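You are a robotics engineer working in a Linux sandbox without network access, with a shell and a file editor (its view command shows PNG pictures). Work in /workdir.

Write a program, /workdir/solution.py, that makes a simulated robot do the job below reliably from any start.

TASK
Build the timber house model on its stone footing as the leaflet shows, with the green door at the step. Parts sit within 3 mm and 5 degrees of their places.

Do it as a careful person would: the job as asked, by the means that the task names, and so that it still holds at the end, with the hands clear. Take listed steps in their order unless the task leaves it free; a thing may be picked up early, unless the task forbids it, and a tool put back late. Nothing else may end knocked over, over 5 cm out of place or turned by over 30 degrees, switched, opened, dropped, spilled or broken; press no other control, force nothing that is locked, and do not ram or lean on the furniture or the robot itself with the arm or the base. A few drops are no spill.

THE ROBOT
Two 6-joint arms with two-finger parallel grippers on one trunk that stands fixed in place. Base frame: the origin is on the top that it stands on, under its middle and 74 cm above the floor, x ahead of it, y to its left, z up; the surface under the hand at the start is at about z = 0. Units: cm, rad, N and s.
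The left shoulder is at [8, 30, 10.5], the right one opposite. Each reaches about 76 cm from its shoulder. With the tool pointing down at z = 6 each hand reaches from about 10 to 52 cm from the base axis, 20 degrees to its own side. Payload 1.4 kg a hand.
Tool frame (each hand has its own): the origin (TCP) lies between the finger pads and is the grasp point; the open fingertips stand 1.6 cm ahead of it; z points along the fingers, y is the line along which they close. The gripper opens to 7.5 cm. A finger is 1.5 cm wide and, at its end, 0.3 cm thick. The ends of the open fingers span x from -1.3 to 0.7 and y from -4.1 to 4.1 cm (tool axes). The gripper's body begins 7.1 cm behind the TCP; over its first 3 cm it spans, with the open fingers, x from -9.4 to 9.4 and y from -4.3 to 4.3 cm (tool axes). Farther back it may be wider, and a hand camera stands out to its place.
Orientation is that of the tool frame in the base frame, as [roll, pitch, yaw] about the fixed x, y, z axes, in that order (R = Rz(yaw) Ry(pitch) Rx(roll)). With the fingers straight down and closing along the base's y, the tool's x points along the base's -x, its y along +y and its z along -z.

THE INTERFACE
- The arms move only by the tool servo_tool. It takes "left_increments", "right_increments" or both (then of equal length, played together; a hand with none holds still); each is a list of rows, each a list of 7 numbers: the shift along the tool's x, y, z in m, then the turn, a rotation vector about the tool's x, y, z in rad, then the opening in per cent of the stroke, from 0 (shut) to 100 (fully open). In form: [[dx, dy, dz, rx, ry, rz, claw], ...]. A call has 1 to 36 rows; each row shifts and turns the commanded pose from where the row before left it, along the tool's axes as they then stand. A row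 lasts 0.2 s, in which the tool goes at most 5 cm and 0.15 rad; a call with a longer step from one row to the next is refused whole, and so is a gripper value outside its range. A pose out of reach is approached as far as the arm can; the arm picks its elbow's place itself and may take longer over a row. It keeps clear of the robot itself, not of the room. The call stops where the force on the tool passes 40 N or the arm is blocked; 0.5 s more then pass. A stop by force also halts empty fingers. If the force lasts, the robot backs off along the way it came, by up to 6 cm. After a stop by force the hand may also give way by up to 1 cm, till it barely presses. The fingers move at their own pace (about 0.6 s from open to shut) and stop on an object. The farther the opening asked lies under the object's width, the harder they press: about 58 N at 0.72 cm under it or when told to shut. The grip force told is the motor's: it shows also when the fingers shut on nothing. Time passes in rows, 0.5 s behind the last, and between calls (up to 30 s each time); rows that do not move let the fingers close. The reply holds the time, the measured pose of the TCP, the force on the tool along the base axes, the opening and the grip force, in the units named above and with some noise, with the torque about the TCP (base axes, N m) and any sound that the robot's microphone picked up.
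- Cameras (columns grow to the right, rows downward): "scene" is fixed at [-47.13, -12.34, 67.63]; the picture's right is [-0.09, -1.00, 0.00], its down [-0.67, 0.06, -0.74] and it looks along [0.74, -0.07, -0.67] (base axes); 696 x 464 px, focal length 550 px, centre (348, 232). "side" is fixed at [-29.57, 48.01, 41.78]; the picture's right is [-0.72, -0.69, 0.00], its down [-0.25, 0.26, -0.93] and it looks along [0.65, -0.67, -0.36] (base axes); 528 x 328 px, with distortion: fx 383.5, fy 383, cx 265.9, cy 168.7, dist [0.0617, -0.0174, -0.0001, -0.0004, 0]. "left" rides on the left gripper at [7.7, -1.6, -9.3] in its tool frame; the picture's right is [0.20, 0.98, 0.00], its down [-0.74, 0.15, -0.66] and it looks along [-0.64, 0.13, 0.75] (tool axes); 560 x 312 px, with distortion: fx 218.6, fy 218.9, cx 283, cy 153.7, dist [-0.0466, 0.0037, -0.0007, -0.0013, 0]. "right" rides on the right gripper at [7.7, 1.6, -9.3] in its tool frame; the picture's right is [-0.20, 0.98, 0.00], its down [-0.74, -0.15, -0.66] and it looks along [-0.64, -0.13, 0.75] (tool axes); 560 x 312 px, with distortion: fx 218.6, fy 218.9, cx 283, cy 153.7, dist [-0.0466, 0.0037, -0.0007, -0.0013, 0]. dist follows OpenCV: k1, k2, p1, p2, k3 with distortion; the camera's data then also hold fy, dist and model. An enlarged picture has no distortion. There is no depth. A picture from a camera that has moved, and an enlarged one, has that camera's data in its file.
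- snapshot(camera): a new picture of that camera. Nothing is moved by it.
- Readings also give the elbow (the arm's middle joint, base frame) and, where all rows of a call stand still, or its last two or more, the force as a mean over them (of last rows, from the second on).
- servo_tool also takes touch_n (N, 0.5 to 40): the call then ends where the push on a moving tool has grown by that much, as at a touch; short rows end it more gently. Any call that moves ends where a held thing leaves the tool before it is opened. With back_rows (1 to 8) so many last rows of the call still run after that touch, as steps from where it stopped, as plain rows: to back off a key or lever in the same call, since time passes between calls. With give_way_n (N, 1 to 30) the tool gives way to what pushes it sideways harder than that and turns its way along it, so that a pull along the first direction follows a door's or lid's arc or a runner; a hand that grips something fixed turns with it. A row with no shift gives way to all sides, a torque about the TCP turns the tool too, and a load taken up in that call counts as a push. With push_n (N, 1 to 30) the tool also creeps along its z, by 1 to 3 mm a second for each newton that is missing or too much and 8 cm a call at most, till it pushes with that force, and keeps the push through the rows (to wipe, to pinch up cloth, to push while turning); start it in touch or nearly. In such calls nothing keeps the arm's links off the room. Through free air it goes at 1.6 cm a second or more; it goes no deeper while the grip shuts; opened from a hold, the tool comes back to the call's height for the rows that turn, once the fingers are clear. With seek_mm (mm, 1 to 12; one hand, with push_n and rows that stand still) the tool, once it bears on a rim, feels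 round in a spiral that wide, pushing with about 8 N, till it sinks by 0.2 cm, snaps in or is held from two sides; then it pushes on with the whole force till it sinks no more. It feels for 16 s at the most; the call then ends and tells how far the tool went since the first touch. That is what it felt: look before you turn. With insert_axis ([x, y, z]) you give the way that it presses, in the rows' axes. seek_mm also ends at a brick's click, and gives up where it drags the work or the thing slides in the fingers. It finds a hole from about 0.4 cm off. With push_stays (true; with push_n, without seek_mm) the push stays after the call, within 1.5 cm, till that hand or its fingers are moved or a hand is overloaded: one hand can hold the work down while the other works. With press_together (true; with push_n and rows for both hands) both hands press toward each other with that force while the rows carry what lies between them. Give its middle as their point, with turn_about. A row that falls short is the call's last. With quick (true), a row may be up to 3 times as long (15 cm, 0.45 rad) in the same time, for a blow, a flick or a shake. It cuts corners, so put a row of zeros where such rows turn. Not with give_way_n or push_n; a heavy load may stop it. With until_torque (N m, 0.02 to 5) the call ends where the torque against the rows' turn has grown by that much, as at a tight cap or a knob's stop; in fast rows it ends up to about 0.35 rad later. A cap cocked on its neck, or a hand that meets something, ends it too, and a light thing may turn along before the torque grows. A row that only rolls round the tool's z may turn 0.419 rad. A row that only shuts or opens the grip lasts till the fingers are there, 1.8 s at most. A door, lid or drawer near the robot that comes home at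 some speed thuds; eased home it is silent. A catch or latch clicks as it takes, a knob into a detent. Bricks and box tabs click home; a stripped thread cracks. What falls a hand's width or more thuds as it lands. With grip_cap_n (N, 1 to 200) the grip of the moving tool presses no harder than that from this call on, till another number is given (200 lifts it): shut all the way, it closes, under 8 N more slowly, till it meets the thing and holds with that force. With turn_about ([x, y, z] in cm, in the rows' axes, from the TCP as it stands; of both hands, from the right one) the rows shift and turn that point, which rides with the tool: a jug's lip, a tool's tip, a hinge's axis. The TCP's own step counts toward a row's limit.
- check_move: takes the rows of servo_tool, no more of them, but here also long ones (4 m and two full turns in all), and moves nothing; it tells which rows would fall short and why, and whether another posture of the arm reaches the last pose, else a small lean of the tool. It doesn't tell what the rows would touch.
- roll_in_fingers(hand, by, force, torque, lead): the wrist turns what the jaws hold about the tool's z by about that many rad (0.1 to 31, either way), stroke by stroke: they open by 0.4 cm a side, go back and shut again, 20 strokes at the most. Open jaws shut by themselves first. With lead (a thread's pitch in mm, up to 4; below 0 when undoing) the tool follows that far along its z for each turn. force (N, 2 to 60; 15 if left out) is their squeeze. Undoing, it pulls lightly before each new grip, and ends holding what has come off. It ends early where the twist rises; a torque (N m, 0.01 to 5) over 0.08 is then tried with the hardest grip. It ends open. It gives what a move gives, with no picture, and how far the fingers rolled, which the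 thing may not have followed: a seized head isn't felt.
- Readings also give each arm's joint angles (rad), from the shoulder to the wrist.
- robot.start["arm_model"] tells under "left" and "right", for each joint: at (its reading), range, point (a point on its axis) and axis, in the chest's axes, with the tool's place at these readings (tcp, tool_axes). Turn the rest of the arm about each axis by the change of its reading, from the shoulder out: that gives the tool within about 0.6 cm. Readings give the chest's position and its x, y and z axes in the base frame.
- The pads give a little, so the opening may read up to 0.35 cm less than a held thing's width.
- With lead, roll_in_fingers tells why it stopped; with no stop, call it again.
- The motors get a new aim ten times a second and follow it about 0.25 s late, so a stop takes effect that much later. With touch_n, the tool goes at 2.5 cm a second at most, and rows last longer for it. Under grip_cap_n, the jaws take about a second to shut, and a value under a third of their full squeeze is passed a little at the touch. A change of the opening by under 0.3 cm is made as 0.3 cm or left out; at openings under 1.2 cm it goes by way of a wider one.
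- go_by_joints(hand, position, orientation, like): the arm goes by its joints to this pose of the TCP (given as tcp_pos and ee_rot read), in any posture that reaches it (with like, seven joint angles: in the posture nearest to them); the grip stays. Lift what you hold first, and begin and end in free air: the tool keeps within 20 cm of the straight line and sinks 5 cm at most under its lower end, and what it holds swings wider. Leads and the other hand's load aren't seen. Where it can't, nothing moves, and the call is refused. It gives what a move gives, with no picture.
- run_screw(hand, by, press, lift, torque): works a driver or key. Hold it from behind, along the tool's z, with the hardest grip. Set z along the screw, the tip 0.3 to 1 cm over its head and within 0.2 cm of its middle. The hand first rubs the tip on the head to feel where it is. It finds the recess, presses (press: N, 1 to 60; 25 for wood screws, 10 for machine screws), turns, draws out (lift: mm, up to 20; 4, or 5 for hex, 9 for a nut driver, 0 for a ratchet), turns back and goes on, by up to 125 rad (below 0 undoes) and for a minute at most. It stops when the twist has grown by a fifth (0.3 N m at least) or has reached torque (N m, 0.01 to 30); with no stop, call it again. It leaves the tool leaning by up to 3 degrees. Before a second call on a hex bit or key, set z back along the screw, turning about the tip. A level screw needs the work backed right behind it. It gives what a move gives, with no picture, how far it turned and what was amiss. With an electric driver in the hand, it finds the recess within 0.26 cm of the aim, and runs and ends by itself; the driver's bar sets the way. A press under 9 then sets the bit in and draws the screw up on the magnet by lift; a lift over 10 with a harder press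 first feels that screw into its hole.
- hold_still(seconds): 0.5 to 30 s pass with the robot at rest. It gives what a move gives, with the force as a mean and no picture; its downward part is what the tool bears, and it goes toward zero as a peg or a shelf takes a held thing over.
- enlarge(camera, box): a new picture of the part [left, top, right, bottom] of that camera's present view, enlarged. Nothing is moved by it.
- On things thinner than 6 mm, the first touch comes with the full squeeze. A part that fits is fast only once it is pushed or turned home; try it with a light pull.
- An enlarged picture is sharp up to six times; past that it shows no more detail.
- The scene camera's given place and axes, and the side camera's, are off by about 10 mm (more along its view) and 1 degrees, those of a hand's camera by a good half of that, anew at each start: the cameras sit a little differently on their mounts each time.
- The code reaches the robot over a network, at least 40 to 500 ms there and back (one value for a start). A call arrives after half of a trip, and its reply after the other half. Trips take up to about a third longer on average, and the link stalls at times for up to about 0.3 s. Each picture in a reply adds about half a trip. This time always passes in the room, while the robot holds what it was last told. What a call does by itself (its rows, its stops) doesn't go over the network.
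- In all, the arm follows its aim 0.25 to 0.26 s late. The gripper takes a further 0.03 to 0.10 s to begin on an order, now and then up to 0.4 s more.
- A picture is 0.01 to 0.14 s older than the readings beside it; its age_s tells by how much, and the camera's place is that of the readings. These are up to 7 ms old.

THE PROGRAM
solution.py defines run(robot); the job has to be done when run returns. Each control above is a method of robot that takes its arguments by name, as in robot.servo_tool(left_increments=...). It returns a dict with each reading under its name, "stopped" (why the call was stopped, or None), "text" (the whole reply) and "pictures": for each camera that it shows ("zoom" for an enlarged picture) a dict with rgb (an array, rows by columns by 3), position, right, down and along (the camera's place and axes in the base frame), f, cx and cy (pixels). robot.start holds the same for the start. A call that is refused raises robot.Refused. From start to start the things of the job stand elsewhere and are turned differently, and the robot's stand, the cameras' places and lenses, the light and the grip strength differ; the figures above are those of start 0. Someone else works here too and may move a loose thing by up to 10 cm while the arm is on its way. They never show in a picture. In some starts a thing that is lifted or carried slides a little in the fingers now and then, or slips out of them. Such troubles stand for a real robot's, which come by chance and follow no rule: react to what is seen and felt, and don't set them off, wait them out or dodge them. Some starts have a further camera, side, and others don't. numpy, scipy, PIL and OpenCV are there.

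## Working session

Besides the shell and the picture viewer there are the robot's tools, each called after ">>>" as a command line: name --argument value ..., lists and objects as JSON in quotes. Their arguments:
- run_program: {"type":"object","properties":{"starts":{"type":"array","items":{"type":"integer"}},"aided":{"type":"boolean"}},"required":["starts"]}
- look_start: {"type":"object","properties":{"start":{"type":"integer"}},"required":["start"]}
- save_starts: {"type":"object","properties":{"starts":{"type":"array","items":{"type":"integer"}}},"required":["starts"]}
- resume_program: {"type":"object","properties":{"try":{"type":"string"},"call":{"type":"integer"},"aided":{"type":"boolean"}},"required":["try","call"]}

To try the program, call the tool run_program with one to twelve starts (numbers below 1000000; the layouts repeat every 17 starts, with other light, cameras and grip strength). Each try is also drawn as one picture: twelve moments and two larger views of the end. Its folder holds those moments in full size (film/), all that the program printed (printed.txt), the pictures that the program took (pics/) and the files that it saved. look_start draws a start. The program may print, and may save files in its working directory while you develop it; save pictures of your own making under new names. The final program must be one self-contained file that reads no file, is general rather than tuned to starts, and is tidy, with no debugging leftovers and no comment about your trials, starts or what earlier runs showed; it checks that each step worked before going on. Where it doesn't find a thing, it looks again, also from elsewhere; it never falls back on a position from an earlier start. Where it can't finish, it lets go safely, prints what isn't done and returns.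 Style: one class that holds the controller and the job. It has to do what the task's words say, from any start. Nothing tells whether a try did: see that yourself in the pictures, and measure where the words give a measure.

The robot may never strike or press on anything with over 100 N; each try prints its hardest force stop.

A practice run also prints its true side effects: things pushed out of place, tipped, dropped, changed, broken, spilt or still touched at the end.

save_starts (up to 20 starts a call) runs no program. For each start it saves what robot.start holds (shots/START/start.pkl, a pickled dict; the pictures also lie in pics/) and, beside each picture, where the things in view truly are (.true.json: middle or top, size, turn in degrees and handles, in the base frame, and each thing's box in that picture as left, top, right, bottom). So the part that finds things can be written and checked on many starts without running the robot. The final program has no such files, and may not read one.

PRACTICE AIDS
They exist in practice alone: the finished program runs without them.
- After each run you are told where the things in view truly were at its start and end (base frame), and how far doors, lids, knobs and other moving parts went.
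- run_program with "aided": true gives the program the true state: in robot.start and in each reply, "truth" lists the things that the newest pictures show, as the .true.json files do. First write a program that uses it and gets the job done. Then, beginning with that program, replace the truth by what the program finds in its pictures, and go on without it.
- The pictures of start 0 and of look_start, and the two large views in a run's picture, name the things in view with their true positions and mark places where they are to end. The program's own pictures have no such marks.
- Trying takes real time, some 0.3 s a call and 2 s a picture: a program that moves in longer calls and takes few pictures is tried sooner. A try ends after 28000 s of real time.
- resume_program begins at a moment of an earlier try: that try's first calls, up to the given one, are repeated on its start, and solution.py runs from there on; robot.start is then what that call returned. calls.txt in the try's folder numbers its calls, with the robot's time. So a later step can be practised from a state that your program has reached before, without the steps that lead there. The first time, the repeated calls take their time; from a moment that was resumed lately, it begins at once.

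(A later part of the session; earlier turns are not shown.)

```bash
cd /workdir && cat src/g_job.py exp/dbg.py exp/fin.py dev.py ed.py
```

```text
    # ------------------------------------------------------------ handling

    def see(self, views):
        """Fit what is known to the views. Things that do not show as they should are left out, and noted."""
        if not views:
            return
        held = self.held()
        for thing in held:
            self.doubt(thing, 0.3 * IN_HAND)
        before = self.belief()
        self.fit(views)
        astray = [thing for thing in self.all_but(held) if thing.match < 0.32 - 2.5 / max(thing.shown, 1)]
        loose = [thing for thing in held if thing.shown > 5 and thing.match < 0.7]
        if astray or loose:
            print('   doubt', [(t.kind, round(float(t.shown)), round(float(t.match), 2)) for t in astray + loose])  # DEBUG
            supports = [thing.shown * (thing.match - 0.45) for thing in loose]
            self.restore(before)
            self.fit(views, self.all_but(astray + loose))
            for thing, support in zip(loose, supports):
                self.follow(thing, views, support)
        for post in self.of_kind("post"):
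            if post.shown > 8 and post.match > 0.6 and self.read_grooves(post, views):
                print('   TURNED', post.grooves)  # DEBUG
                astray.append(post)
        for thing in astray:
            thing.sure = hasattr(thing.parent, "shoulder")

    def follow(self, thing, views, support):
        """Fit a held part to the views, as having slid in the fingers where that has clearly more support."""
        arm, before = thing.parent, self.belief()
        down = -unit(self.pose(arm)[2, :3] * [1, 0, 1])
        guesses = [(thing.kind, shift(*TIP) @ turn(1, angle * DEG) @ shift(*(way * down - TIP)) @ thing.local)
                   for way in (-0.8, 0, 0.8, 1.6, 2.4) for angle in (-26, -13, 0, 13, 26)]
        outcomes = self.try_out(thing, guesses, views, SLID, arm)
        print('   follow', round(support, 1), outcomes and (round(outcomes[0][0], 1), to_twist(thing.local @ inv(guesses[7][1])).round(2)))  # DEBUG
        if not outcomes or outcomes[0][0] < support + 1.5 + 0.05 * thing.shown:
            self.restore(before)
            self.fit(views, [thing])

    def pick(self, plan):
        arm, thing, pose = plan.arm, plan.thing, self.pose(plan.thing)
        if self.held():
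            way = -(pose @ plan.grasp)[:3, 2]
        else:
            slant = max(self.slants(thing), key=lambda slant: self.ease(arm, thing, pose, slant)[plan.index])
            way = way_out(pose @ plan.grasp, slant)
        rise = self.rise(thing, pose, pose @ plan.grasp, way)

        def target(height):
            return along(way, height) @ self.pose(thing) @ plan.grasp

        def check(views):
            self.see(views)
            print('   hover', round(thing.shown, 1), round(thing.match, 2))  # DEBUG
            if not thing.sure or (thing.shown > 4 and thing.match < 0.3 - 0.1 * self.troubles):
                thing.sure = False
                raise RuntimeError(f"the {thing.kind} is not where it was")

        if not self.held():
            self.make_way(arm, self.solve(arm, np.array([target(rise), self.pose(plan.parent) @ plan.goal @ plan.grasp])))
            for member in [thing] + [other for other in self.things if other is thing.parent]:
                self.doubt(member, 0.3 * member.spread)
        self.set_gap(arm, plan.width + LEEWAY)
        self.travel(arm, *self.solve(arm, target([rise, 0])))
        arm.way = way
        check([self.overview(camera) for camera in (arm, *self.fixed)])
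        for _ in range(2):
            check(self.close_ups(self.outline(thing), [arm]))
            self.steer(arm, target(rise - 1.2), TIP + [[0, 0, 0], [3, 0, 0]], 0.15)
        thing.sure = False
        self.slide(arm, target(0))
        self.set_gap(arm, 0, grip_cap_n=GRIP_FORCE)
        print('   picked', round((self.pose(arm) - target(0))[:3, 3] @ way, 2), arm.stance.gap, way)  # DEBUG
        if abs(arm.stance.gap + 0.05 - plan.width) > 0.25:
            self.set_gap(arm, max(plan.width, arm.stance.gap) + LEEWAY)
            raise RuntimeError(f"the {thing.kind} is not gripped")
        self.take_hold(plan)
        giver = self.other(arm)
        if giver.held:
            giver.way = -self.pose(giver)[:3, 2]
            self.let_go(giver)
        else:
            self.withdraw(arm, rise)
        self.see(self.close_ups(self.outline(thing), [arm, *self.fixed], 2.5))
        self.withdraw(arm)

    def take_hold(self, plan):
        """The pads have squared and centred the part."""
        arm, thing = plan.arm, plan.thing
        local = shift(*-TIP) @ inv(self.pose(arm)) @ self.pose(thing)
        normal = local[:3, :3] @ PARTS[thing.kind].normals[plan.index]
        skew = np.cross(normal * np.sign(normal[1]), [0, 1, 0])
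        local = from_twist(np.r_[0, 0, 0, skew]) @ local
        local[1, 3] -= (local @ plan.grasp @ [*TIP, 1])[1]
        self.attach(thing, arm, shift(*TIP) @ local, IN_HAND + np.r_[0, 0, 0, 0.5 * np.abs(skew)])
        arm.held, arm.grasp, thing.sure, thing.step = thing, plan.index, True, None

    def let_go(self, arm):
        thing, arm.held = arm.held, None
        self.set_gap(arm, arm.stance.gap + LEEWAY)
        self.withdraw(arm, self.rise(thing, self.pose(thing), self.pose(arm), arm.way))

    def hand_over(self, plan):
        arm, thing = plan.arm, plan.thing
        angles = self.solve(arm, plan.goal @ inv(thing.local))
        self.make_way(arm, angles)
        self.travel(arm, angles)
        self.pick(plan.taker)

    def misfit(self, plan):
        """How far the corners of the part's foot are aside from their places and above them, and how it is turned."""
        foot, pose, goal = self.foot(plan.thing), self.pose(plan.thing), self.pose(plan.parent) @ plan.goal
        offsets = apply(pose, foot) - apply(goal, foot)
        return Record(aside=np.linalg.norm(offsets[:, :2], axis=1).max(), above=offsets[:, 2].mean(),
                      turned=angle_of(inv(goal) @ pose))

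    def foot(self, thing):
        return block(*0.8 * thing.shape.high[:2], 0, 0)[::2]

    def place(self, plan):
        arm, thing, part = plan.arm, plan.thing, PARTS[plan.thing.kind]
        passes, enters = (part.passes, part.enters) if plan.parent else (1, 0)

        def target(height):
            return shift(z=height) @ self.pose(plan.parent) @ plan.goal @ inv(thing.local)

        def points(height):
            skin = apply(self.pose(plan.parent) @ plan.goal, thing.shape.skin)
            skin = skin[skin[:, 2] < skin[:, 2].min() + 5]
            return np.vstack([skin + [0, 0, height], skin * [1, 1, 0] + [0, 0, skin[:, 2].min() + enters - 1]])

        def check():
            self.see(self.close_ups(points(self.misfit(plan).above), self.cameras.values(), 1.5))
            misfit, slide = self.misfit(plan), shift(*-TIP) @ thing.local @ plan.grasp @ shift(*TIP)
            print('   misfit', np.round([misfit.aside, misfit.above, misfit.turned / DEG], 2), round(thing.shown, 1), round(thing.match, 2), arm.force)  # DEBUG
            if misfit.above > enters - 0.5:
                if not self.things[0].sure:
                    raise RuntimeError("the footing is not where it was")
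                if thing.match < 0.25:
                    raise RuntimeError(f"the {thing.kind} is not seen in the hand")
                if np.linalg.norm(slide[:3, 3]) > 0.7 or angle_of(slide) > 6 * DEG:
                    raise RuntimeError(f"the {thing.kind} has slid in the fingers")
            return misfit

        def line_up(height):
            for attempt in range(5):
                self.steer(arm, target(height), apply(thing.local, self.foot(thing)), 0.08 if plan.parent else 0.2)
                misfit = check()
                if misfit.aside < (0.11 + 0.02 * attempt if plan.parent else 0.6) + misfit.turned:
                    return
            raise RuntimeError(f"the {thing.kind} does not line up")

        def sink(height):
            self.slide(arm, target(height))
            misfit = check()
            stuck = misfit.above > height + 0.45 or misfit.turned > 5 * DEG
            if stuck and (misfit.above > enters - 0.5 or self.troubles < 2):
                raise RuntimeError(f"the {thing.kind} does not go in")
            return misfit

        self.make_way(arm, self.solve(arm, target(np.array([0, passes + HOVER]))))
        self.travel(arm, *self.solve(arm, target(np.array([passes + HOVER, 0]))))
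        arm.sinks = np.arange(0, passes + HOVER + 2, 2.5)
        self.face(self.other(arm), points(enters + 0.4), [self.eye(arm)], [thing], 35)
        arm.sinks = [0]
        for member in self.family(self.things[0]):
            self.doubt(member, 0.1 * member.spread)
        self.see([self.overview(camera) for camera in self.arms])
        check()
        if passes > enters + 1:
            line_up(passes + 0.5)
        if passes <= enters + 1 or sink(enters + 0.4).aside > 0.13:
            line_up(enters + 0.4)
        for height in (enters - 0.9, enters - 2.2):
            if height > 0.05:
                sink(max(height, 0.25))
        sink(-0.1)
        self.release(plan)

    def release(self, plan):
        arm, thing = plan.arm, plan.thing
        pose = self.pose(thing)
        thing.spots = []
        if plan.parent:
            self.attach(thing, plan.parent, shift(z=max(self.misfit(plan).above, 0) / 2) @ plan.goal, SET_DOWN)
        else:
            self.attach(thing, None, shift(*(pose - plan.goal)[:2, 3]) @ plan.goal, ON_TABLE)
        self.let_go(arm)
        self.see(self.close_ups(self.outline(thing), self.cameras.values()))
        thing.sure = thing.sure and thing.match > 0.45
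        print('   released', to_twist(inv(plan.goal) @ thing.local).round(2), round(thing.shown, 1), round(thing.match, 2))  # DEBUG

    # ------------------------------------------------------------ the job

    def undone(self):
        """The steps whose part does not sit in its place. A part that was seen to sit there gets more leeway."""
        steps = []
        for step, (kind, place) in enumerate(STEPS):
            for thing in self.of_kind(kind):
                off = shift(*-thing.shape.middle) @ inv(self.pose(self.things[0]) @ place @ PARTS[kind].turns)
                off = off @ self.pose(thing) @ shift(*thing.shape.middle)
                error = np.maximum(np.linalg.norm(off[:, :3, 3], axis=1) / 0.25, angle_of(off) / (4.2 * DEG)).min()
                if thing.parent is self.things[0] and error < (2 if thing.step == step else 1):
                    thing.step = step
                    break
                if thing.step == step:
                    thing.step = None
            else:
                steps.append((kind, place))
        return steps

    def advance(self):
        """Make the next move. Returns whether one was left to make."""
        self.review()
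        steps = self.undone()
        if not steps:
            return False
        things = self.held() or [thing for thing in self.of_kind(steps[0][0]) if thing.step is None]
        plan = self.choose(things, next(place for kind, place in steps if kind == things[0].kind))
        print('PLAN', len(steps), plan.thing.kind, 'place' if plan.arm.held else 'pick', plan.arm.name, round(plan.worth, 1), self.pose(plan.thing)[:3, 3].round(1), 'direct' if plan.parent else plan.goal[:3, 3].round(0), 'HANDOVER' if plan.taker else '')  # DEBUG
        target = self.pose(plan.parent) @ plan.goal if plan.arm.held else self.pose(plan.thing)
        self.attempts.append((plan.arm, target @ plan.grasp))
        if not plan.arm.held:
            self.pick(plan)
        elif plan.taker:
            self.hand_over(plan)
        else:
            self.place(plan)
        self.attempts.pop()
        if len(self.undone()) < len(steps):
            self.attempts = []
        return True

    def recover(self):
        """After a trouble: note what has slipped out of the fingers, and get the hands clear."""
        self.take_readings(self.robot.hold_still(seconds=1))
        self.headroom = -np.inf
        for stance in self.stances:
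            self.remove(stance)
        for arm in self.arms:
            arm.sinks = [0]
            if arm.held:
                thing = arm.held
                thing.sure = arm.stance.gap > EMPTY
                if not thing.sure:
                    self.attach(thing, None, self.pose(thing), FALLING)
                    arm.held = None
        for arm in self.arms:
            self.withdraw(arm)

    def build(self):
        self.survey()
        for _ in range(100):
            try:
                if self.troubles:
                    self.recover()
                if not self.advance():
                    break
                self.troubles = 0
            except (RuntimeError, self.robot.Refused) as trouble:
                print('TROUBLE', trouble)  # DEBUG
                self.troubles += 1
                if self.troubles > 9:
                    raise

    def set_down(self):
        """Put what a hand still holds on a free spot; failing that, lower it till it touches."""
        for thing in self.held():
            arm = thing.parent
            with contextlib.suppress(RuntimeError, self.robot.Refused):
                plans = [self.make_plan(thing, self.picks(thing) + self.eases(thing, spot), None, spot)
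                         for spot in self.free_spots(thing, 40)]
                self.place(max(plans, key=lambda plan: plan.worth))
            if arm.held:
                arm.way = UP
                with contextlib.suppress(RuntimeError, self.robot.Refused):
                    self.slide(arm, shift(z=-self.outline(thing)[:, 2].min()) @ self.pose(arm))
                self.attach(thing, None, self.pose(thing), ON_TABLE)
                self.let_go(arm)

    def work(self):
        try:
            self.build()
        except (RuntimeError, self.robot.Refused) as trouble:
            print("Stopped:", trouble)
            for remedy in (self.recover, self.set_down):
                with contextlib.suppress(RuntimeError, self.robot.Refused):
                    remedy()
        for arm in self.arms:
            with contextlib.suppress(RuntimeError, self.robot.Refused):
                self.make_way(arm, self.angles(arm))
        left = [kind for kind, _ in self.undone()]
        print("Not in place: " + ", ".join(left) if left else "The house is built.")


# ======================================================================== development wrapper
import time, pickle, traceback, builtins
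np.set_printoptions(precision=2, suppress=True, linewidth=200)
NAMES = {'stone footing': 'footing', 'corner post': 'post', 'wall plate': 'plate', 'house leaflet': 'leaflet'}


DUMP = False
LOG = open('log.txt', 'w', buffering=1)


def print(*a): builtins.print(*a, file=LOG)


def draw(b, view, sc=1.5):
    im = cv2.resize(view.rgb[..., ::-1].copy(), None, fx=sc, fy=sc, interpolation=cv2.INTER_CUBIC)
    if not b.things: return im
    P = b.viewpoint(view.camera, view.stance)[0]
    e = edge_points(view, b.scene(seen_from=P), range(len(b.things)), 1)
    if len(e.points) < 2: return im
    lk, pl = edge_profiles(view, e, 1); s = (lk * np.exp(-.5 * (pl / 1.1) ** 2)).max(1)
    for u, g in zip(e.pixels, s):
        cv2.circle(im, tuple(((u + .5) * sc * 8 - 4).astype(int)), 8, (0, 255, 0) if g > .35 else (0, 255, 255) if g > .12 else (255, 0, 255), -1, cv2.LINE_AA, 3)
    return im


class Spy:
    def __init__(s, robot):
        s._r, s.calls, s.truth, s.clock = robot, 0, {}, 0
        s.start, s.Refused = robot.start, robot.Refused

    def __getattr__(s, name):
        def call(**k):
            r = getattr(s._r, name)(**k); s.calls += 1; s.clock = r.get('clock', s.clock)
            if r.get('stopped'): print('   STOPPED', r['stopped'], '|', r['text'][:600].replace('\n', ' ; '))
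            for word in ('thud', 'click', 'crack', 'sound', 'heard'):
                if word in r['text'].lower(): print('   SOUND', [l for l in r['text'].split('\n') if word in l.lower()]); break
            if name == 'check_move' and 'short' in r['text']: print('   CHECK', len(list(k.values())[0]), r['text'][:230])
            if name == 'enlarge': s.seen += r.get('truth') or []
            return r
        return call
    seen = []


class Dev(HouseBuilder):
    shots, depth, surveying = 0, 0, True

    def save(s, views, tag):
        if not views: return
        ims = [cv2.resize(draw(s, v), (840, 468 if v.rgb.shape[1] == 560 else 540)) for v in views[:4]]
        ims = [np.pad(i, ((0, 540 - len(i)), (0, 0), (0, 0))) for i in ims]
        if len(ims) == 3: ims.append(0 * ims[0])
        im = np.vstack([np.hstack(ims[k:k + 2]) for k in range(0, len(ims), 2)])
        s.shots += 1; cv2.imwrite('d%03d_%s.jpg' % (s.shots, tag), im, [1, 80]); return s.shots

    def see(s, views):
        HouseBuilder.see(s, views)
        s.dump(views)
        if views: n = s.save(views, 'fit'); print('      [d%s c%d]' % (n, s.robot.calls), s.compare())

    def dump(s, views):
        if not DUMP: return
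        with open('views.pkl', 'ab') as f:
            for v in views:
                pickle.dump(dict(cam=v.camera.name, png=cv2.imencode('.png', v.rgb)[1], depth=cv2.imencode('.png', v.robot_depth.clip(0, 255).astype(np.uint8))[1], focal=v.focal, centre=v.centre, n=s.shots + 1,
                                 eye=s.viewpoint(v.camera, v.stance)[0], things=[(t.kind, s.pose(t), getattr(t, 'shown', 0), getattr(t, 'match', 0)) for t in s.things]), f)

    def note_groove(s, post, view, quarter, facing, darker, n):
        with open('grooves.txt', 'a') as f: builtins.print(s.shots, [t is post for t in s.things].index(True), view.camera.name, quarter, round(facing, 2), round(darker, 2), n, round(view.focal / np.linalg.norm(s.eye(view.camera, view.stance) - s.pose(post)[:3, 3]), 1), file=f)

    def try_out(s, thing, guesses, views, *a):
        s.depth += 1; out = HouseBuilder.try_out(s, thing, guesses, views, *a); s.depth -= 1
        if s.headroom < 20 and len(views) < 8 and (not s.surveying or out): print('      [d%s]' % s.save(views[-4:], 'try'), s.compare([thing]))
        return out

    def compare(s, things=None):
        """estimate against truth, relative to the footing where that was seen"""
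        seen, s.robot.seen = s.robot.seen, []
        for t in seen:
            if 'footing' in t['name']: s.F = shift(*t['centre'][:2]) @ turn(2, t['yaw'] * DEG)
        if not seen or not hasattr(s, 'F'): return ''
        G = s.F @ inv(s.pose(s.things[0])); out = []
        for t in things or [getattr(s, 'current', None)]:
            c = [x for x in seen if t and NAMES.get(x['name'], x['name']) == t.kind]
            if not c: continue
            P = G @ s.pose(t); m = (P @ [*t.shape.middle, 1])[:3]
            x = min(c[::-1], key=lambda x: np.linalg.norm(x['centre'] - m))
            sym = {'post': 360, 'chimney': 90}.get(t.kind, 180)
            out.append('err %s yaw %.0f tilt %.1f/%s' % (m - x['centre'], (np.arctan2(P[1, 0], P[0, 0]) / DEG - x['yaw'] + sym / 2) % sym - sym / 2, np.arccos(min(P[2, 2], 1)) / DEG, x['tilt']))
        return ' '.join(out)

    def survey(s):
        log, enl = [], s.enlarge

        def enlarge(camera, area):
            v = enl(camera, area); log.append(dict(cam=camera.name, tag='%d.0' % len(log), rgb=v.rgb, focal=v.focal, centre=v.centre, stances=[dict(vars(a.stance)) for a in s.arms])); return v
        s.enlarge = enlarge
        try: HouseBuilder.survey(s)
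        finally:
            del s.enlarge; pickle.dump(log, open('log.pkl', 'wb')); pickle.dump(dict(s.robot.start), open('start.pkl', 'wb'))
        s.surveying = False
        print('FOUND', [(t.kind, s.pose(t)[:2, 3].round(1).tolist()) for t in s.things])

    def pick(s, plan):
        s.current = plan.thing; return HouseBuilder.pick(s, plan)

    def advance(s):
        print('=== call', s.robot.calls, 'clock %.0f cpu %.0f' % (s.robot.clock, time.process_time()))
        s.dump_state()
        if s.robot.calls > 3000: raise ValueError('too long')
        return HouseBuilder.advance(s)

    def recover(s):
        s.dump_state()
        s.total = getattr(s, 'total', 0) + 1
        if s.total > 22: raise ValueError('too many troubles')
        return HouseBuilder.recover(s)

    def dump_state(s):
        class P(pickle.Pickler):
            def persistent_id(p, o):
                for k, v in SHARED.items():
                    if o is v: return k
        with open('st_%d.pkl' % s.robot.calls, 'wb') as f: P(f).dump({k: v for k, v in vars(s).items() if k != 'robot' and not callable(v)})

    def load_state(s, path):
        class U(pickle.Unpickler):
            def persistent_load(p, k): return SHARED[k]
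        old = U(open(path, 'rb')).load(); vars(s).update(old); s.total = 0


SHARED = {**SHAPES, **{k: globals()[k] for k in ('ON_TABLE', 'IN_SLOT', 'IN_HAND', 'SLID', 'SET_DOWN', 'FALLING')}}
RESUME, Scenario = None, Dev


def run(robot):
    if RESUME:
        b = Scenario.__new__(Scenario); b.robot = Spy(robot); b.robot.calls = RESUME[1]
        b.load_state('/workdir/runs/%s/st_%d.pkl' % RESUME); b.survey = lambda: getattr(b, 'patch', int)()
    else: b = Scenario(Spy(robot))
    try:
        b.work()
    except Exception:
        print(traceback.format_exc()); builtins.print(traceback.format_exc()[-150:])
    builtins.print(open('log.txt').read().strip().split('\n')[-1][:150], 'END troubles', getattr(b, 'total', 0), 'call', b.robot.calls, 'clock %.0f cpu %.0f' % (b.robot.clock, time.process_time()))


def run(robot):
    HouseBuilder(robot).work()
"""development helpers (not part of the solution)"""
import sys,pickle,json,time,glob,os
sys.path.insert(0,'/workdir'); from mont import mont
def load(parts='abcdefg'):
    src=''.join(open(f).read() for f in sorted(glob.glob('/workdir/src/[%s]_*.py'%parts)))
    d='/tmp/sol%d'%os.getpid(); os.makedirs(d,exist_ok=True); open(d+'/sol.py','w').write(src); sys.path.insert(0,d); import sol; return sol
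S=load(); globals().update({k:v for k,v in vars(S).items() if not k.startswith('__')})
np.set_printoptions(precision=2,suppress=True,linewidth=170)
NAMES={'stone footing':'footing','corner post':'post','wall plate':'plate','house leaflet':'leaflet'}
def truth_world(things):
    W=[]
    for t in things:
        k=NAMES.get(t['name'],t['name'])
        if k not in SHAPES: continue
        if k=='post' and t['centre'][2]<2: continue
        W.append((k,shift(*t['centre'][:2],0.6*k.endswith('wall'))@turn(2,t['yaw']*DEG)))
    w=[T for k,T in W if k.endswith('wall')]
    if len(w)==4: W.append(('rack',shift(*np.mean([T[:2,3] for T in w],0))@frame(w[0][:3,:3].T)))
    return W
def layout(n): return truth_world(json.load(open(f'/workdir/shots/{n%17}/pics/000_scene.true.json'))['things'])
def draw(b,view,sc=2,mask=False):
    im=cv2.resize(view.rgb[...,::-1].copy(),None,fx=sc,fy=sc,interpolation=cv2.INTER_CUBIC)
    if mask:
        cs,_=cv2.findContours((view.robot_depth<900).astype(np.uint8),cv2.RETR_LIST,cv2.CHAIN_APPROX_NONE); cv2.polylines(im,[(c*sc).astype(np.int32) for c in cs],True,(255,128,0),1)
    if not b.things: return im
    P=b.viewpoint(view.camera,view.stance)[0]; e=edge_points(view,b.scene(seen_from=P),range(len(b.things)),1)
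    if len(e.points)<2: return im
    lk,pl=edge_profiles(view,e,1); s=(lk*np.exp(-.5*(pl/1.1)**2)).max(1)
    for u,g in zip(e.pixels,s): cv2.circle(im,tuple(((u+.5)*sc*8-4).astype(int)),8,(0,255,0) if g>.35 else (0,255,255) if g>.12 else (255,0,255),-1,cv2.LINE_AA,3)
    return im
def old_log(run,tags=None):
    L=pickle.load(open(f'/workdir/runs/{run}/log.pkl','rb')); n=int(run.split('start')[1])
    st=pickle.load(open(f'/workdir/shots/{n}/start.pkl' if os.path.exists(f'/workdir/shots/{n}') else f'/workdir/shots/{n%17}/start.pkl','rb'))
    b=HouseBuilder(Record(start=st)); V=[]
    for e in L:
        if e['cam'] not in('left','right') or (tags and not tags(e)): continue
        for a in b.arms: a.aim=inverse(inv(a.shoulder)@e['cmd'][a.name])
        b.take_readings(e['read']); V.append(b.make_view(b.cameras[e['cam']],e['pic'])); V[-1].tag=e['cam'][0]+e['tag']
    return b,V,n
def start_of(n): return pickle.load(open(f'/workdir/shots/{n}/start.pkl','rb'))
def new_log(run,tags=None):
    L=pickle.load(open(f'/workdir/runs/{run}/log.pkl','rb')); n=int(run.split('start')[1])
    b=HouseBuilder(Record(start=pickle.load(open(f'/workdir/runs/{run}/start.pkl','rb')) if os.path.exists(f'/workdir/runs/{run}/start.pkl') else start_of(n))); V=[]
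    for e in L:
        if tags and not tags(e): continue
        for a,s in zip(b.arms,e['stances']): a.stance=Record(**s)
        V.append(b.make_view(b.cameras[e['cam']],dict(rgb=e['rgb'],f=e['focal'],cx=e['centre'][0]+.5,cy=e['centre'][1]+.5))); V[-1].tag=e['cam'][0]+e['tag']
    return b,V,n
SYM={'post':90,'chimney':90,'footing':360,'leaflet':360}
def report(b,n):
    W=layout(n); F=[T for k,T in W if k=='footing'][0]; G=F@inv(b.pose(b.things[0])); out=[]
    for t in b.things:
        c=[T for k,T in W if k==t.kind]
        P=G@b.pose(t)
        if not c: out.append('%s@%s'%(t.kind,P[:2,3].round(0))); continue
        T=min(c,key=lambda T:np.linalg.norm(T[:3,3]-P[:3,3])); s=SYM.get(t.kind,180)
        d=inv(T)@P; yaw=(np.arctan2(d[1,0],d[0,0])/DEG+s/2)%s-s/2
        e=np.linalg.norm(d[:2,3]); out.append('%s %.1f/%.0f%s'%(t.kind[:6],e,yaw,' BAD' if e>.8 or abs(yaw)>12 else ''))
    miss=[k for k in STOCK if len(b.of_kind(k))<STOCK[k]]
    print(n,'|'.join(out),'MISSING' if miss else '',miss,'gauge',to_twist(G)[[0,1,5]])
def edit(p, *pairs):
    s=open(p).read()
    for a,b in pairs:
        if isinstance(a,tuple):
            i=s.index(a[0]); j=s.index(a[1],i) if a[1] else len(s); s=s[:i]+b+s[j:]
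        else:
            assert s.count(a)==1,(p,a,s.count(a)); s=s.replace(a,b)
    open(p,'w').write(s)
```

```bash
cd /workdir && ./lg 025_start51 220 | head -120; ls runs/025_start51 | head -20
```

```text
FOUND [('footing', [26.9, -14.1]), ('roof', [67.2, -28.9]), ('ridge beam', [40.3, -34.9]), ('plate', [21.4, -38.0]), ('plate', [29.0, -37.5]), ('leaflet', [49.1, 0.5]), ('rack', [8.6, 8.5]), ('door wall', [2.5, 14.1]), (
=== call 121 clock 260 cpu 122 
PLAN 15 post pick right 8.0 [ 7.5 -8.5  0. ] direct  
   hover 34.4 0.93 [d11 c128] 
   hover 27.9 0.96 [d12 c129] 
   hover 25.9 0.93 [d13 c131] 
   picked -0.31 1.94 [0. 0. 1.] 
   STOPPED stopped in row 12 (right hand): the held thing left the tool; the commanded pose is now the measured one | clock: 287.6 ; left_tcp_pos: [28.32, 29.97, 34.17] ; left_ee_rot: [-3.101, 0.756, -3.084] ; left_force
   short [ 1.49 -0.25  2.03  1.29 -0.26 -1.24] [ 1.49 -0.25  2.02  1.3  -0.26 -1.24] clock: 287.6 
left_tcp_pos: [28.32, 29.97, 34.17] 
left_ee_rot: [-3.101, 0.756, -3 
TROUBLE the right arm was stopped: stopped in row 12 (right hand): the held thing left the tool; the commanded pose is now the measured one 
=== call 136 clock 293 cpu 126 
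REVIEW post [ 7.5 -8.6  6.4] 
post [(0.42, [7.6, -8.5]), (0.21, [11.6, -9.0]), (0.08, [11.6, -14.5]), (0.08, [6.0, -2.1])] 
       [ 7.6 -8.5] (23.7, [(67.7, 0.8)]) [d14] 
   study post 2 28.0 0.94 [d15] 
      grooves [1.3  1.39] 
   -> True [ 7.6 -8.5 -0. ] [-0.  0.  1.] 
PLAN 15 post pick right 8.0 [ 7.6 -8.5 -0. ] direct  
   hover 28.2 0.87 [d16 c170] 
   hover 23.7 0.98 [d17 c171] 
   hover 24.5 0.98 [d18 c173] 
   picked -0.2 1.94 [0. 0. 1.] 
=== call 179 clock 375 cpu 145 [d19 c179] 
PLAN 15 post place right 3.8 [ 7.6 -8.6  6.7] direct  
   misfit [0.26 3.02 0.89] 20.2 0.95 [-1.3 -0.3 -1.4] [d21 c187] 
   misfit [0.05 1.49 0.44] 19.9 0.93 [-1.  -0.2  0.5] [d22 c190] 
   misfit [0.05 0.2  0.18] 7.4 1.0 [-0.1  0.1 -0.2] [d23 c193] 
   misfit [0.06 0.03 0.27] 7.3 0.97 [ 1.1 -0.5  4.8] [d24 c196] 
   released [-0.03  0.03  0.01  0.   -0.    0.  ] 49.9 0.87 [d25 c200] 
=== call 200 clock 402 cpu 151 
PLAN 14 post pick right 7.7 [ 11.  -15.2   0. ] direct  
   hover 27.9 0.85 [d26 c208] 
   hover 29.3 0.93 [d27 c209] 
   hover 27.9 0.93 [d28 c211] 
   picked -0.28 1.94 [0. 0. 1.] 
=== call 216 clock 434 cpu 158 [d29 c216] 
PLAN 14 post place right 3.9 [ 11.  -15.3   6.5] direct  
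   STOPPED stopped in row 6 (right hand): the held thing left the tool; the commanded pose is now the measured one | clock: 436.7 ; left_tcp_pos: [28.42, 29.74, 34.14] ; left_ee_rot: [-3.105, 0.76, -3.087] ; left_force: 
   short [ 1.23 -0.35  2.09  1.37 -0.1  -0.84] [0.42 0.18 1.73 1.17 0.08 1.18] clock: 436.7 
left_tcp_pos: [28.42, 29.74, 34.14] 
left_ee_rot: [-3.105, 0.76, -3. 
TROUBLE the right arm was stopped: stopped in row 6 (right hand): the held thing left the tool; the commanded pose is now the measured one 
=== call 220 clock 442 cpu 158 
REVIEW post [ 13.2 -15.2   6.8] 
post [(0.39, [11.0, -15.9]), (0.21, [9.7, -15.5]), (0.18, [4.9, -15.9]), (0.12, [-6.4, -16.3]), (0.07, [9.3, 1.7]), (0.07, [16.6, 1.7])] 
       [ 11.  -15.9] (25.1, [(56.0, 0.9)]) [d30] 
   study post 2 22.9 0.91 [d31] 
      grooves [0. 2.] 
   study post 3 24.4 0.88 [d32] 
      grooves [0. 2.] 
   study post 4 34.8 0.91 [d33] 
      grooves [2.  0.6] [d34] 
   -> True [ 10.9 -15.6   1. ] [ 1. -0. -0.] 
PLAN 14 post pick right 2.9 [-8.4 -7.4 -0. ] [12. -6.  0.]  
TROUBLE the right arm has no free way 
=== call 258 clock 530 cpu 190 
PLAN 14 post pick right 2.8 [-8.4 -7.4 -0. ] [21. 12.  0.]  
   hover 30.5 0.85 [d35 c264] 
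   hover 20.5 0.96 [d36 c265] 
   hover 18.9 0.88 [d37 c268] 
   picked -0.02 1.94 [0. 0. 1.] 
=== call 274 clock 571 cpu 210 [d38 c274] 
PLAN 14 post place right -0.8 [-8.3 -7.6  6.2] [22. 12.  0.]  
   misfit [0.44 3.49 1.52] 36.5 0.97 [-0.1 -0.6 -0.4] [d40 c283] 
   misfit [0.25 0.42 0.21] 33.5 0.93 [ 0.  -1.   1.3] [d41 c287] 
   misfit [0.24 0.04 0.26] 22.3 0.96 [0.6 0.1 3. ] [d42 c291] 
   released [-0.17 -0.2   0.    0.   -0.   -0.  ] 73.5 0.95 [d43 c296] 
=== call 296 clock 606 cpu 228 
PLAN 14 post pick right 7.7 [22.3 11.5  0. ] direct  
   hover 40.5 0.92 [d44 c304] 
   hover 43.7 0.95 [d45 c305] 
   hover 25.0 0.94 [d46 c307] 
   picked -0.18 1.94 [0. 0. 1.] 
=== call 313 clock 631 cpu 232 [d47 c313] 
PLAN 14 post place right 3.9 [22.4 11.3  6.5] direct  
   misfit [0.23 2.97 1.41] 34.8 0.91 [0.2 1.5 0.7] [d49 c324] 
   doubt [('post', 33, 0.45)] 
   follow -0.1 (np.float64(10.3), array([ 0.65,  0.01,  2.22, -0.  ,  0.02,  0.  ])) [d50] 
   misfit [ 0.06 -0.01  0.49] 27.9 0.82 [-3.6 -1.6 13.4] [d51 c333] 
   misfit [0.04 0.19 0.37] 19.6 0.91 [0.4 1.5 0.3] [d52 c337] 
   misfit [ 0.04 -0.01  0.33] 18.6 0.92 [-2.6 -1.4 11.6] [d53 c341] 
   released [-0.02 -0.02  0.01  0.   -0.   -0.01] 64.8 0.91 [d54 c347] 
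=== call 347 clock 676 cpu 243 
PLAN 13 post pick left 2.2 [ -2.9 -17.1   1. ] [25. 23.  1.]  
   hover 27.6 0.81 [d55 c355] 
   hover 15.3 0.52 [d56 c356] 
   doubt [('post', 13, 0.04)] 
   hover 15.3 0.52 [d57 c359] 
TROUBLE the post is not where it was 
=== call 361 clock 708 cpu 254 
REVIEW post [ -3. -17.   1.] 
   short [-1.74  0.71  0.92  1.17  0.43  0.78] [-1.74  0.85  0.46  1.48  0.43  0.77] clock: 709.9 
left_tcp_pos: [-6.36, -17.74, 11.89] 
left_ee_rot: [-3.094, 0.549, 0 
TROUBLE the left arm was stopped: it fell short 
   short [-1.74  0.71  0.91  1.17  0.43  0.78] [-1.74  0.82  0.49  1.47  0.43  0.78] clock: 712.5 
left_tcp_pos: [-6.36, -17.75, 11.89] 
left_ee_rot: [-3.094, 0.549, 0 
TROUBLE the left arm was stopped: it fell short 
   short [-1.74  0.71  0.91  1.17  0.43  0.78] [-1.74  0.82  0.49  1.47  0.43  0.78] clock: 715.1 
left_tcp_pos: [-6.36, -17.76, 11.89] 
left_ee_rot: [-3.094, 0.549, 0 
TROUBLE the left arm was stopped: it fell short 
   short [-1.74  0.71  0.91  1.17  0.43  0.78] [-1.74  0.81  0.49  1.47  0.43  0.78] clock: 717.8 
left_tcp_pos: [-6.36, -17.77, 11.89] 
left_ee_rot: [-3.094, 0.549, 0 
TROUBLE the left arm was stopped: it fell short 
   short [-1.74  0.71  0.91  1.17  0.43  0.78] [-1.74  0.81  0.5   1.46  0.43  0.78] clock: 720.4 
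left_tcp_pos: [-6.36, -17.77, 11.9] 
left_ee_rot: [-3.094, 0.549, 0. 
TROUBLE the left arm was stopped: it fell short 
   short [-1.74  0.71  0.91  1.17  0.43  0.78] [-1.74  0.81  0.5   1.46  0.43  0.78] clock: 723.0 
left_tcp_pos: [-6.36, -17.78, 11.9] 
left_ee_rot: [-3.094, 0.549, 0. 
TROUBLE the left arm was stopped: it fell short 
   short [-1.74  0.71  0.91  1.17  0.43  0.78] [-1.74  0.81  0.5   1.46  0.43  0.78] clock: 725.6 
left_tcp_pos: [-6.36, -17.79, 11.9] 
left_ee_rot: [-3.094, 0.549, 0. 
calls.txt
d001_try.jpg
d002_try.jpg
d003_try.jpg
d004_try.jpg
d005_try.jpg
d006_try.jpg
d007_try.jpg
d008_try.jpg
d009_try.jpg
d010_try.jpg
d011_fit.jpg
d012_fit.jpg
d013_fit.jpg
d014_try.jpg
d015_try.jpg
d016_fit.jpg
d017_fit.jpg
d018_fit.jpg
d019_fit.jpg
```

```bash
cd /workdir && ./show 025_start51:55:0 025_start51:56 025_start51:57 025_start51:55:1; grep -n -A3 "hover 27.6" runs/025_start51/log.txt; sed -n '/PLAN 13/,/REVIEW/p' runs/025_start51/log.txt | cut -c1-200
```

```text
208:   hover 27.6 0.81
209-      [d56 c356] 
210-   hover 15.3 0.52
211-      steered 0.04 [ 1. -0.  6. -6.  5.  2.]
PLAN 13 post pick left 2.2 [ -2.9 -17.1   1. ] [25. 23.  1.] 
      [d55 c355] 
   hover 27.6 0.81
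      [d56 c356] 
   hover 15.3 0.52
      steered 0.04 [ 1. -0.  6. -6.  5.  2.]
   doubt [('post', 13, 0.04)]
      [d57 c359] 
   hover 15.3 0.52
TROUBLE the post is not where it was
=== call 361 clock 708 cpu 254
REVIEW post [ -3. -17.   1.]
```

View /workdir/v/a.png

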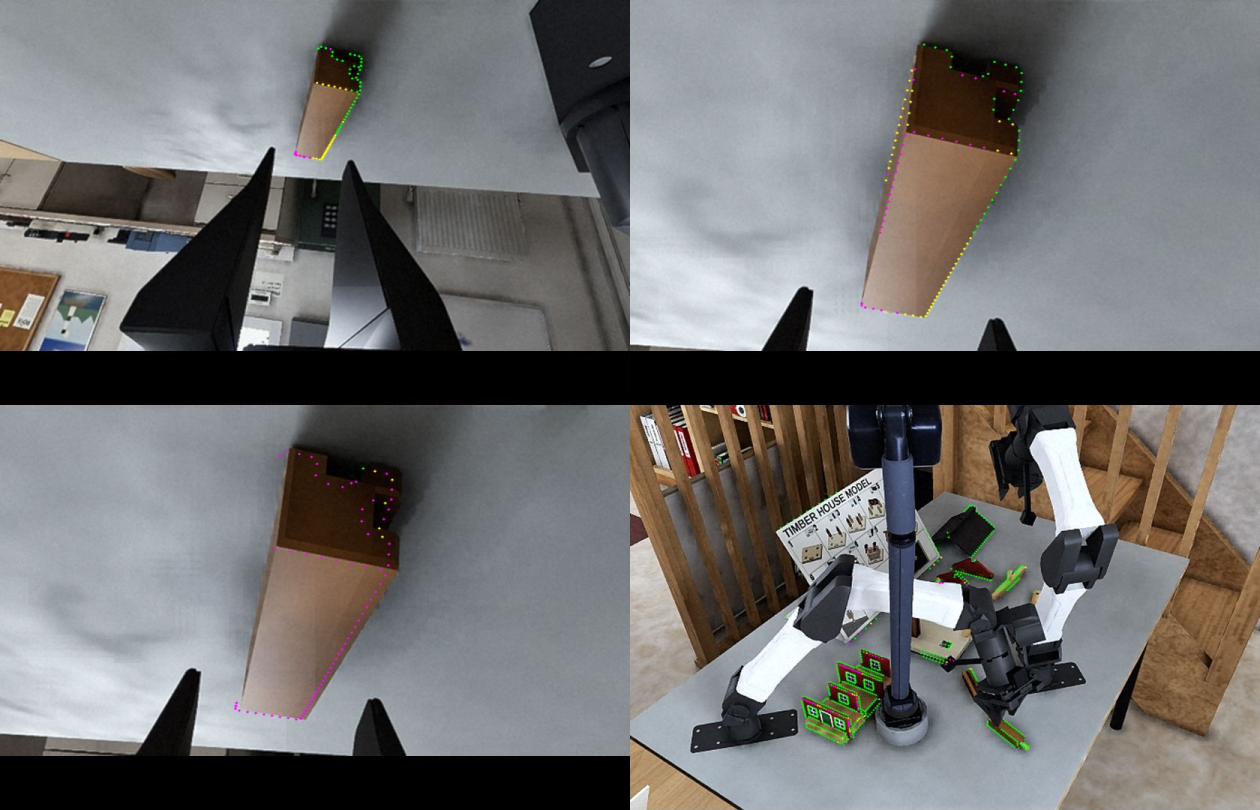

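```bash
cd /workdir && ls -la runs/*/views.pkl 2>/dev/null; df -h /workdir | tail -1; nproc; free -g | head -2; for s in 56; do sed -n '/FOUND/,$p' runs/025_start$s/log.txt | grep -n -E "doubt|REVIEW|TROUBLE|follow|->|Stopped" | cut -c1-160; done
```

```text
-rw-r--r-- 1 agent agent  28793092 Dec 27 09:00 runs/022_start11/views.pkl
-rw-r--r-- 1 agent agent 174814222 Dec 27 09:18 runs/022_start14/views.pkl
-rw-r--r-- 1 agent agent 174950417 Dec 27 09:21 runs/022_start17/views.pkl
-rw-r--r-- 1 agent agent  87692255 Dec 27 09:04 runs/022_start2/views.pkl
/dev/vda        252G  8.6G   73G  11% /
2
               total        used        free      shared  buff/cache   available
Mem:               3           0           3           0           0           3
13:   doubt [('post', 18, 0.1), ('post', 52, 0.65)]
15:   follow 10.3 (np.float64(10.6), array([ 0.1 ,  0.  , -0.16, -0.  , -0.02, -0.01]))
20:   doubt [('leaflet', 20, 0.09)]
24:   doubt [('leaflet', 16, 0.04)]
27:   doubt [('leaflet', 13, 0.03)]
30:   doubt [('leaflet', 12, 0.08)]
33:   doubt [('leaflet', 20, 0.08)]
37:REVIEW leaflet [57.5 12.5 -0. ]
39:   -> True [57.5 12.3 -0. ] [0. 0. 1.]
40:REVIEW post [21. 30.  0.]
47:   -> True [21.1 30.   0. ] [0. 0. 1.]
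62:   doubt [('leaflet', 15, 0.13)]
66:   doubt [('leaflet', 14, 0.13)]
76:REVIEW leaflet [57.6 12.5 -0. ]
78:   -> True [57.5 12.5 -0. ] [-0.  0.  1.]
89:   doubt [('post', 46, 0.68)]
91:   follow 10.3 (np.float64(10.5), array([-0.1 ,  0.02,  0.02, -0.01, -0.01, -0.  ]))
118:   doubt [('post', 38, 0.68)]
120:   follow 8.8 (np.float64(10.8), array([-0.01, -0.03, -0.1 , -0.  , -0.01, -0.  ]))
164:   doubt [('leaflet', 15, 0.09)]
168:REVIEW leaflet [57.6 12.6 -0. ]
170:   -> True [58.3 12.5 -0. ] [0. 0. 1.]
229:   doubt [('end wall', 17, 0.52)]
231:   follow 1.2 (np.float64(1.6), array([-0.01, -0.01, -0.03,  0.  , -0.  ,  0.01]))
310:   doubt [('roof', 15, 0.08)]
313:   doubt [('roof', 15, 0.13)]
321:REVIEW roof [ 49.5 -20.7  -0. ]
324:   -> True [ 49.5 -20.8  -0. ] [-0.  0.  1.]
391:   doubt [('post', 13, 0.05)]
395:   doubt [('post', 13, 0.1)]
398:   doubt [('post', 12, 0.08)]
403:   doubt [('post', 11, 0.03)]
407:REVIEW post [40.9 18.2  0.9]
478:   -> True [75.3 29.4 -0. ] [-0. -0.  1.]
479:TROUBLE no grasp brings the post to its place
481:TROUBLE no grasp brings the post to its place
483:TROUBLE no grasp brings the post to its place
485:TROUBLE no grasp brings the post to its place
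487:TROUBLE no grasp brings the post to its place
489:TROUBLE no grasp brings the post to its place
491:TROUBLE no grasp brings the post to its place
493:TROUBLE no grasp brings the post to its place
495:TROUBLE no grasp brings the post to its place
497:TROUBLE no grasp brings the post to its place
498:Stopped: no grasp brings the post to its place
```

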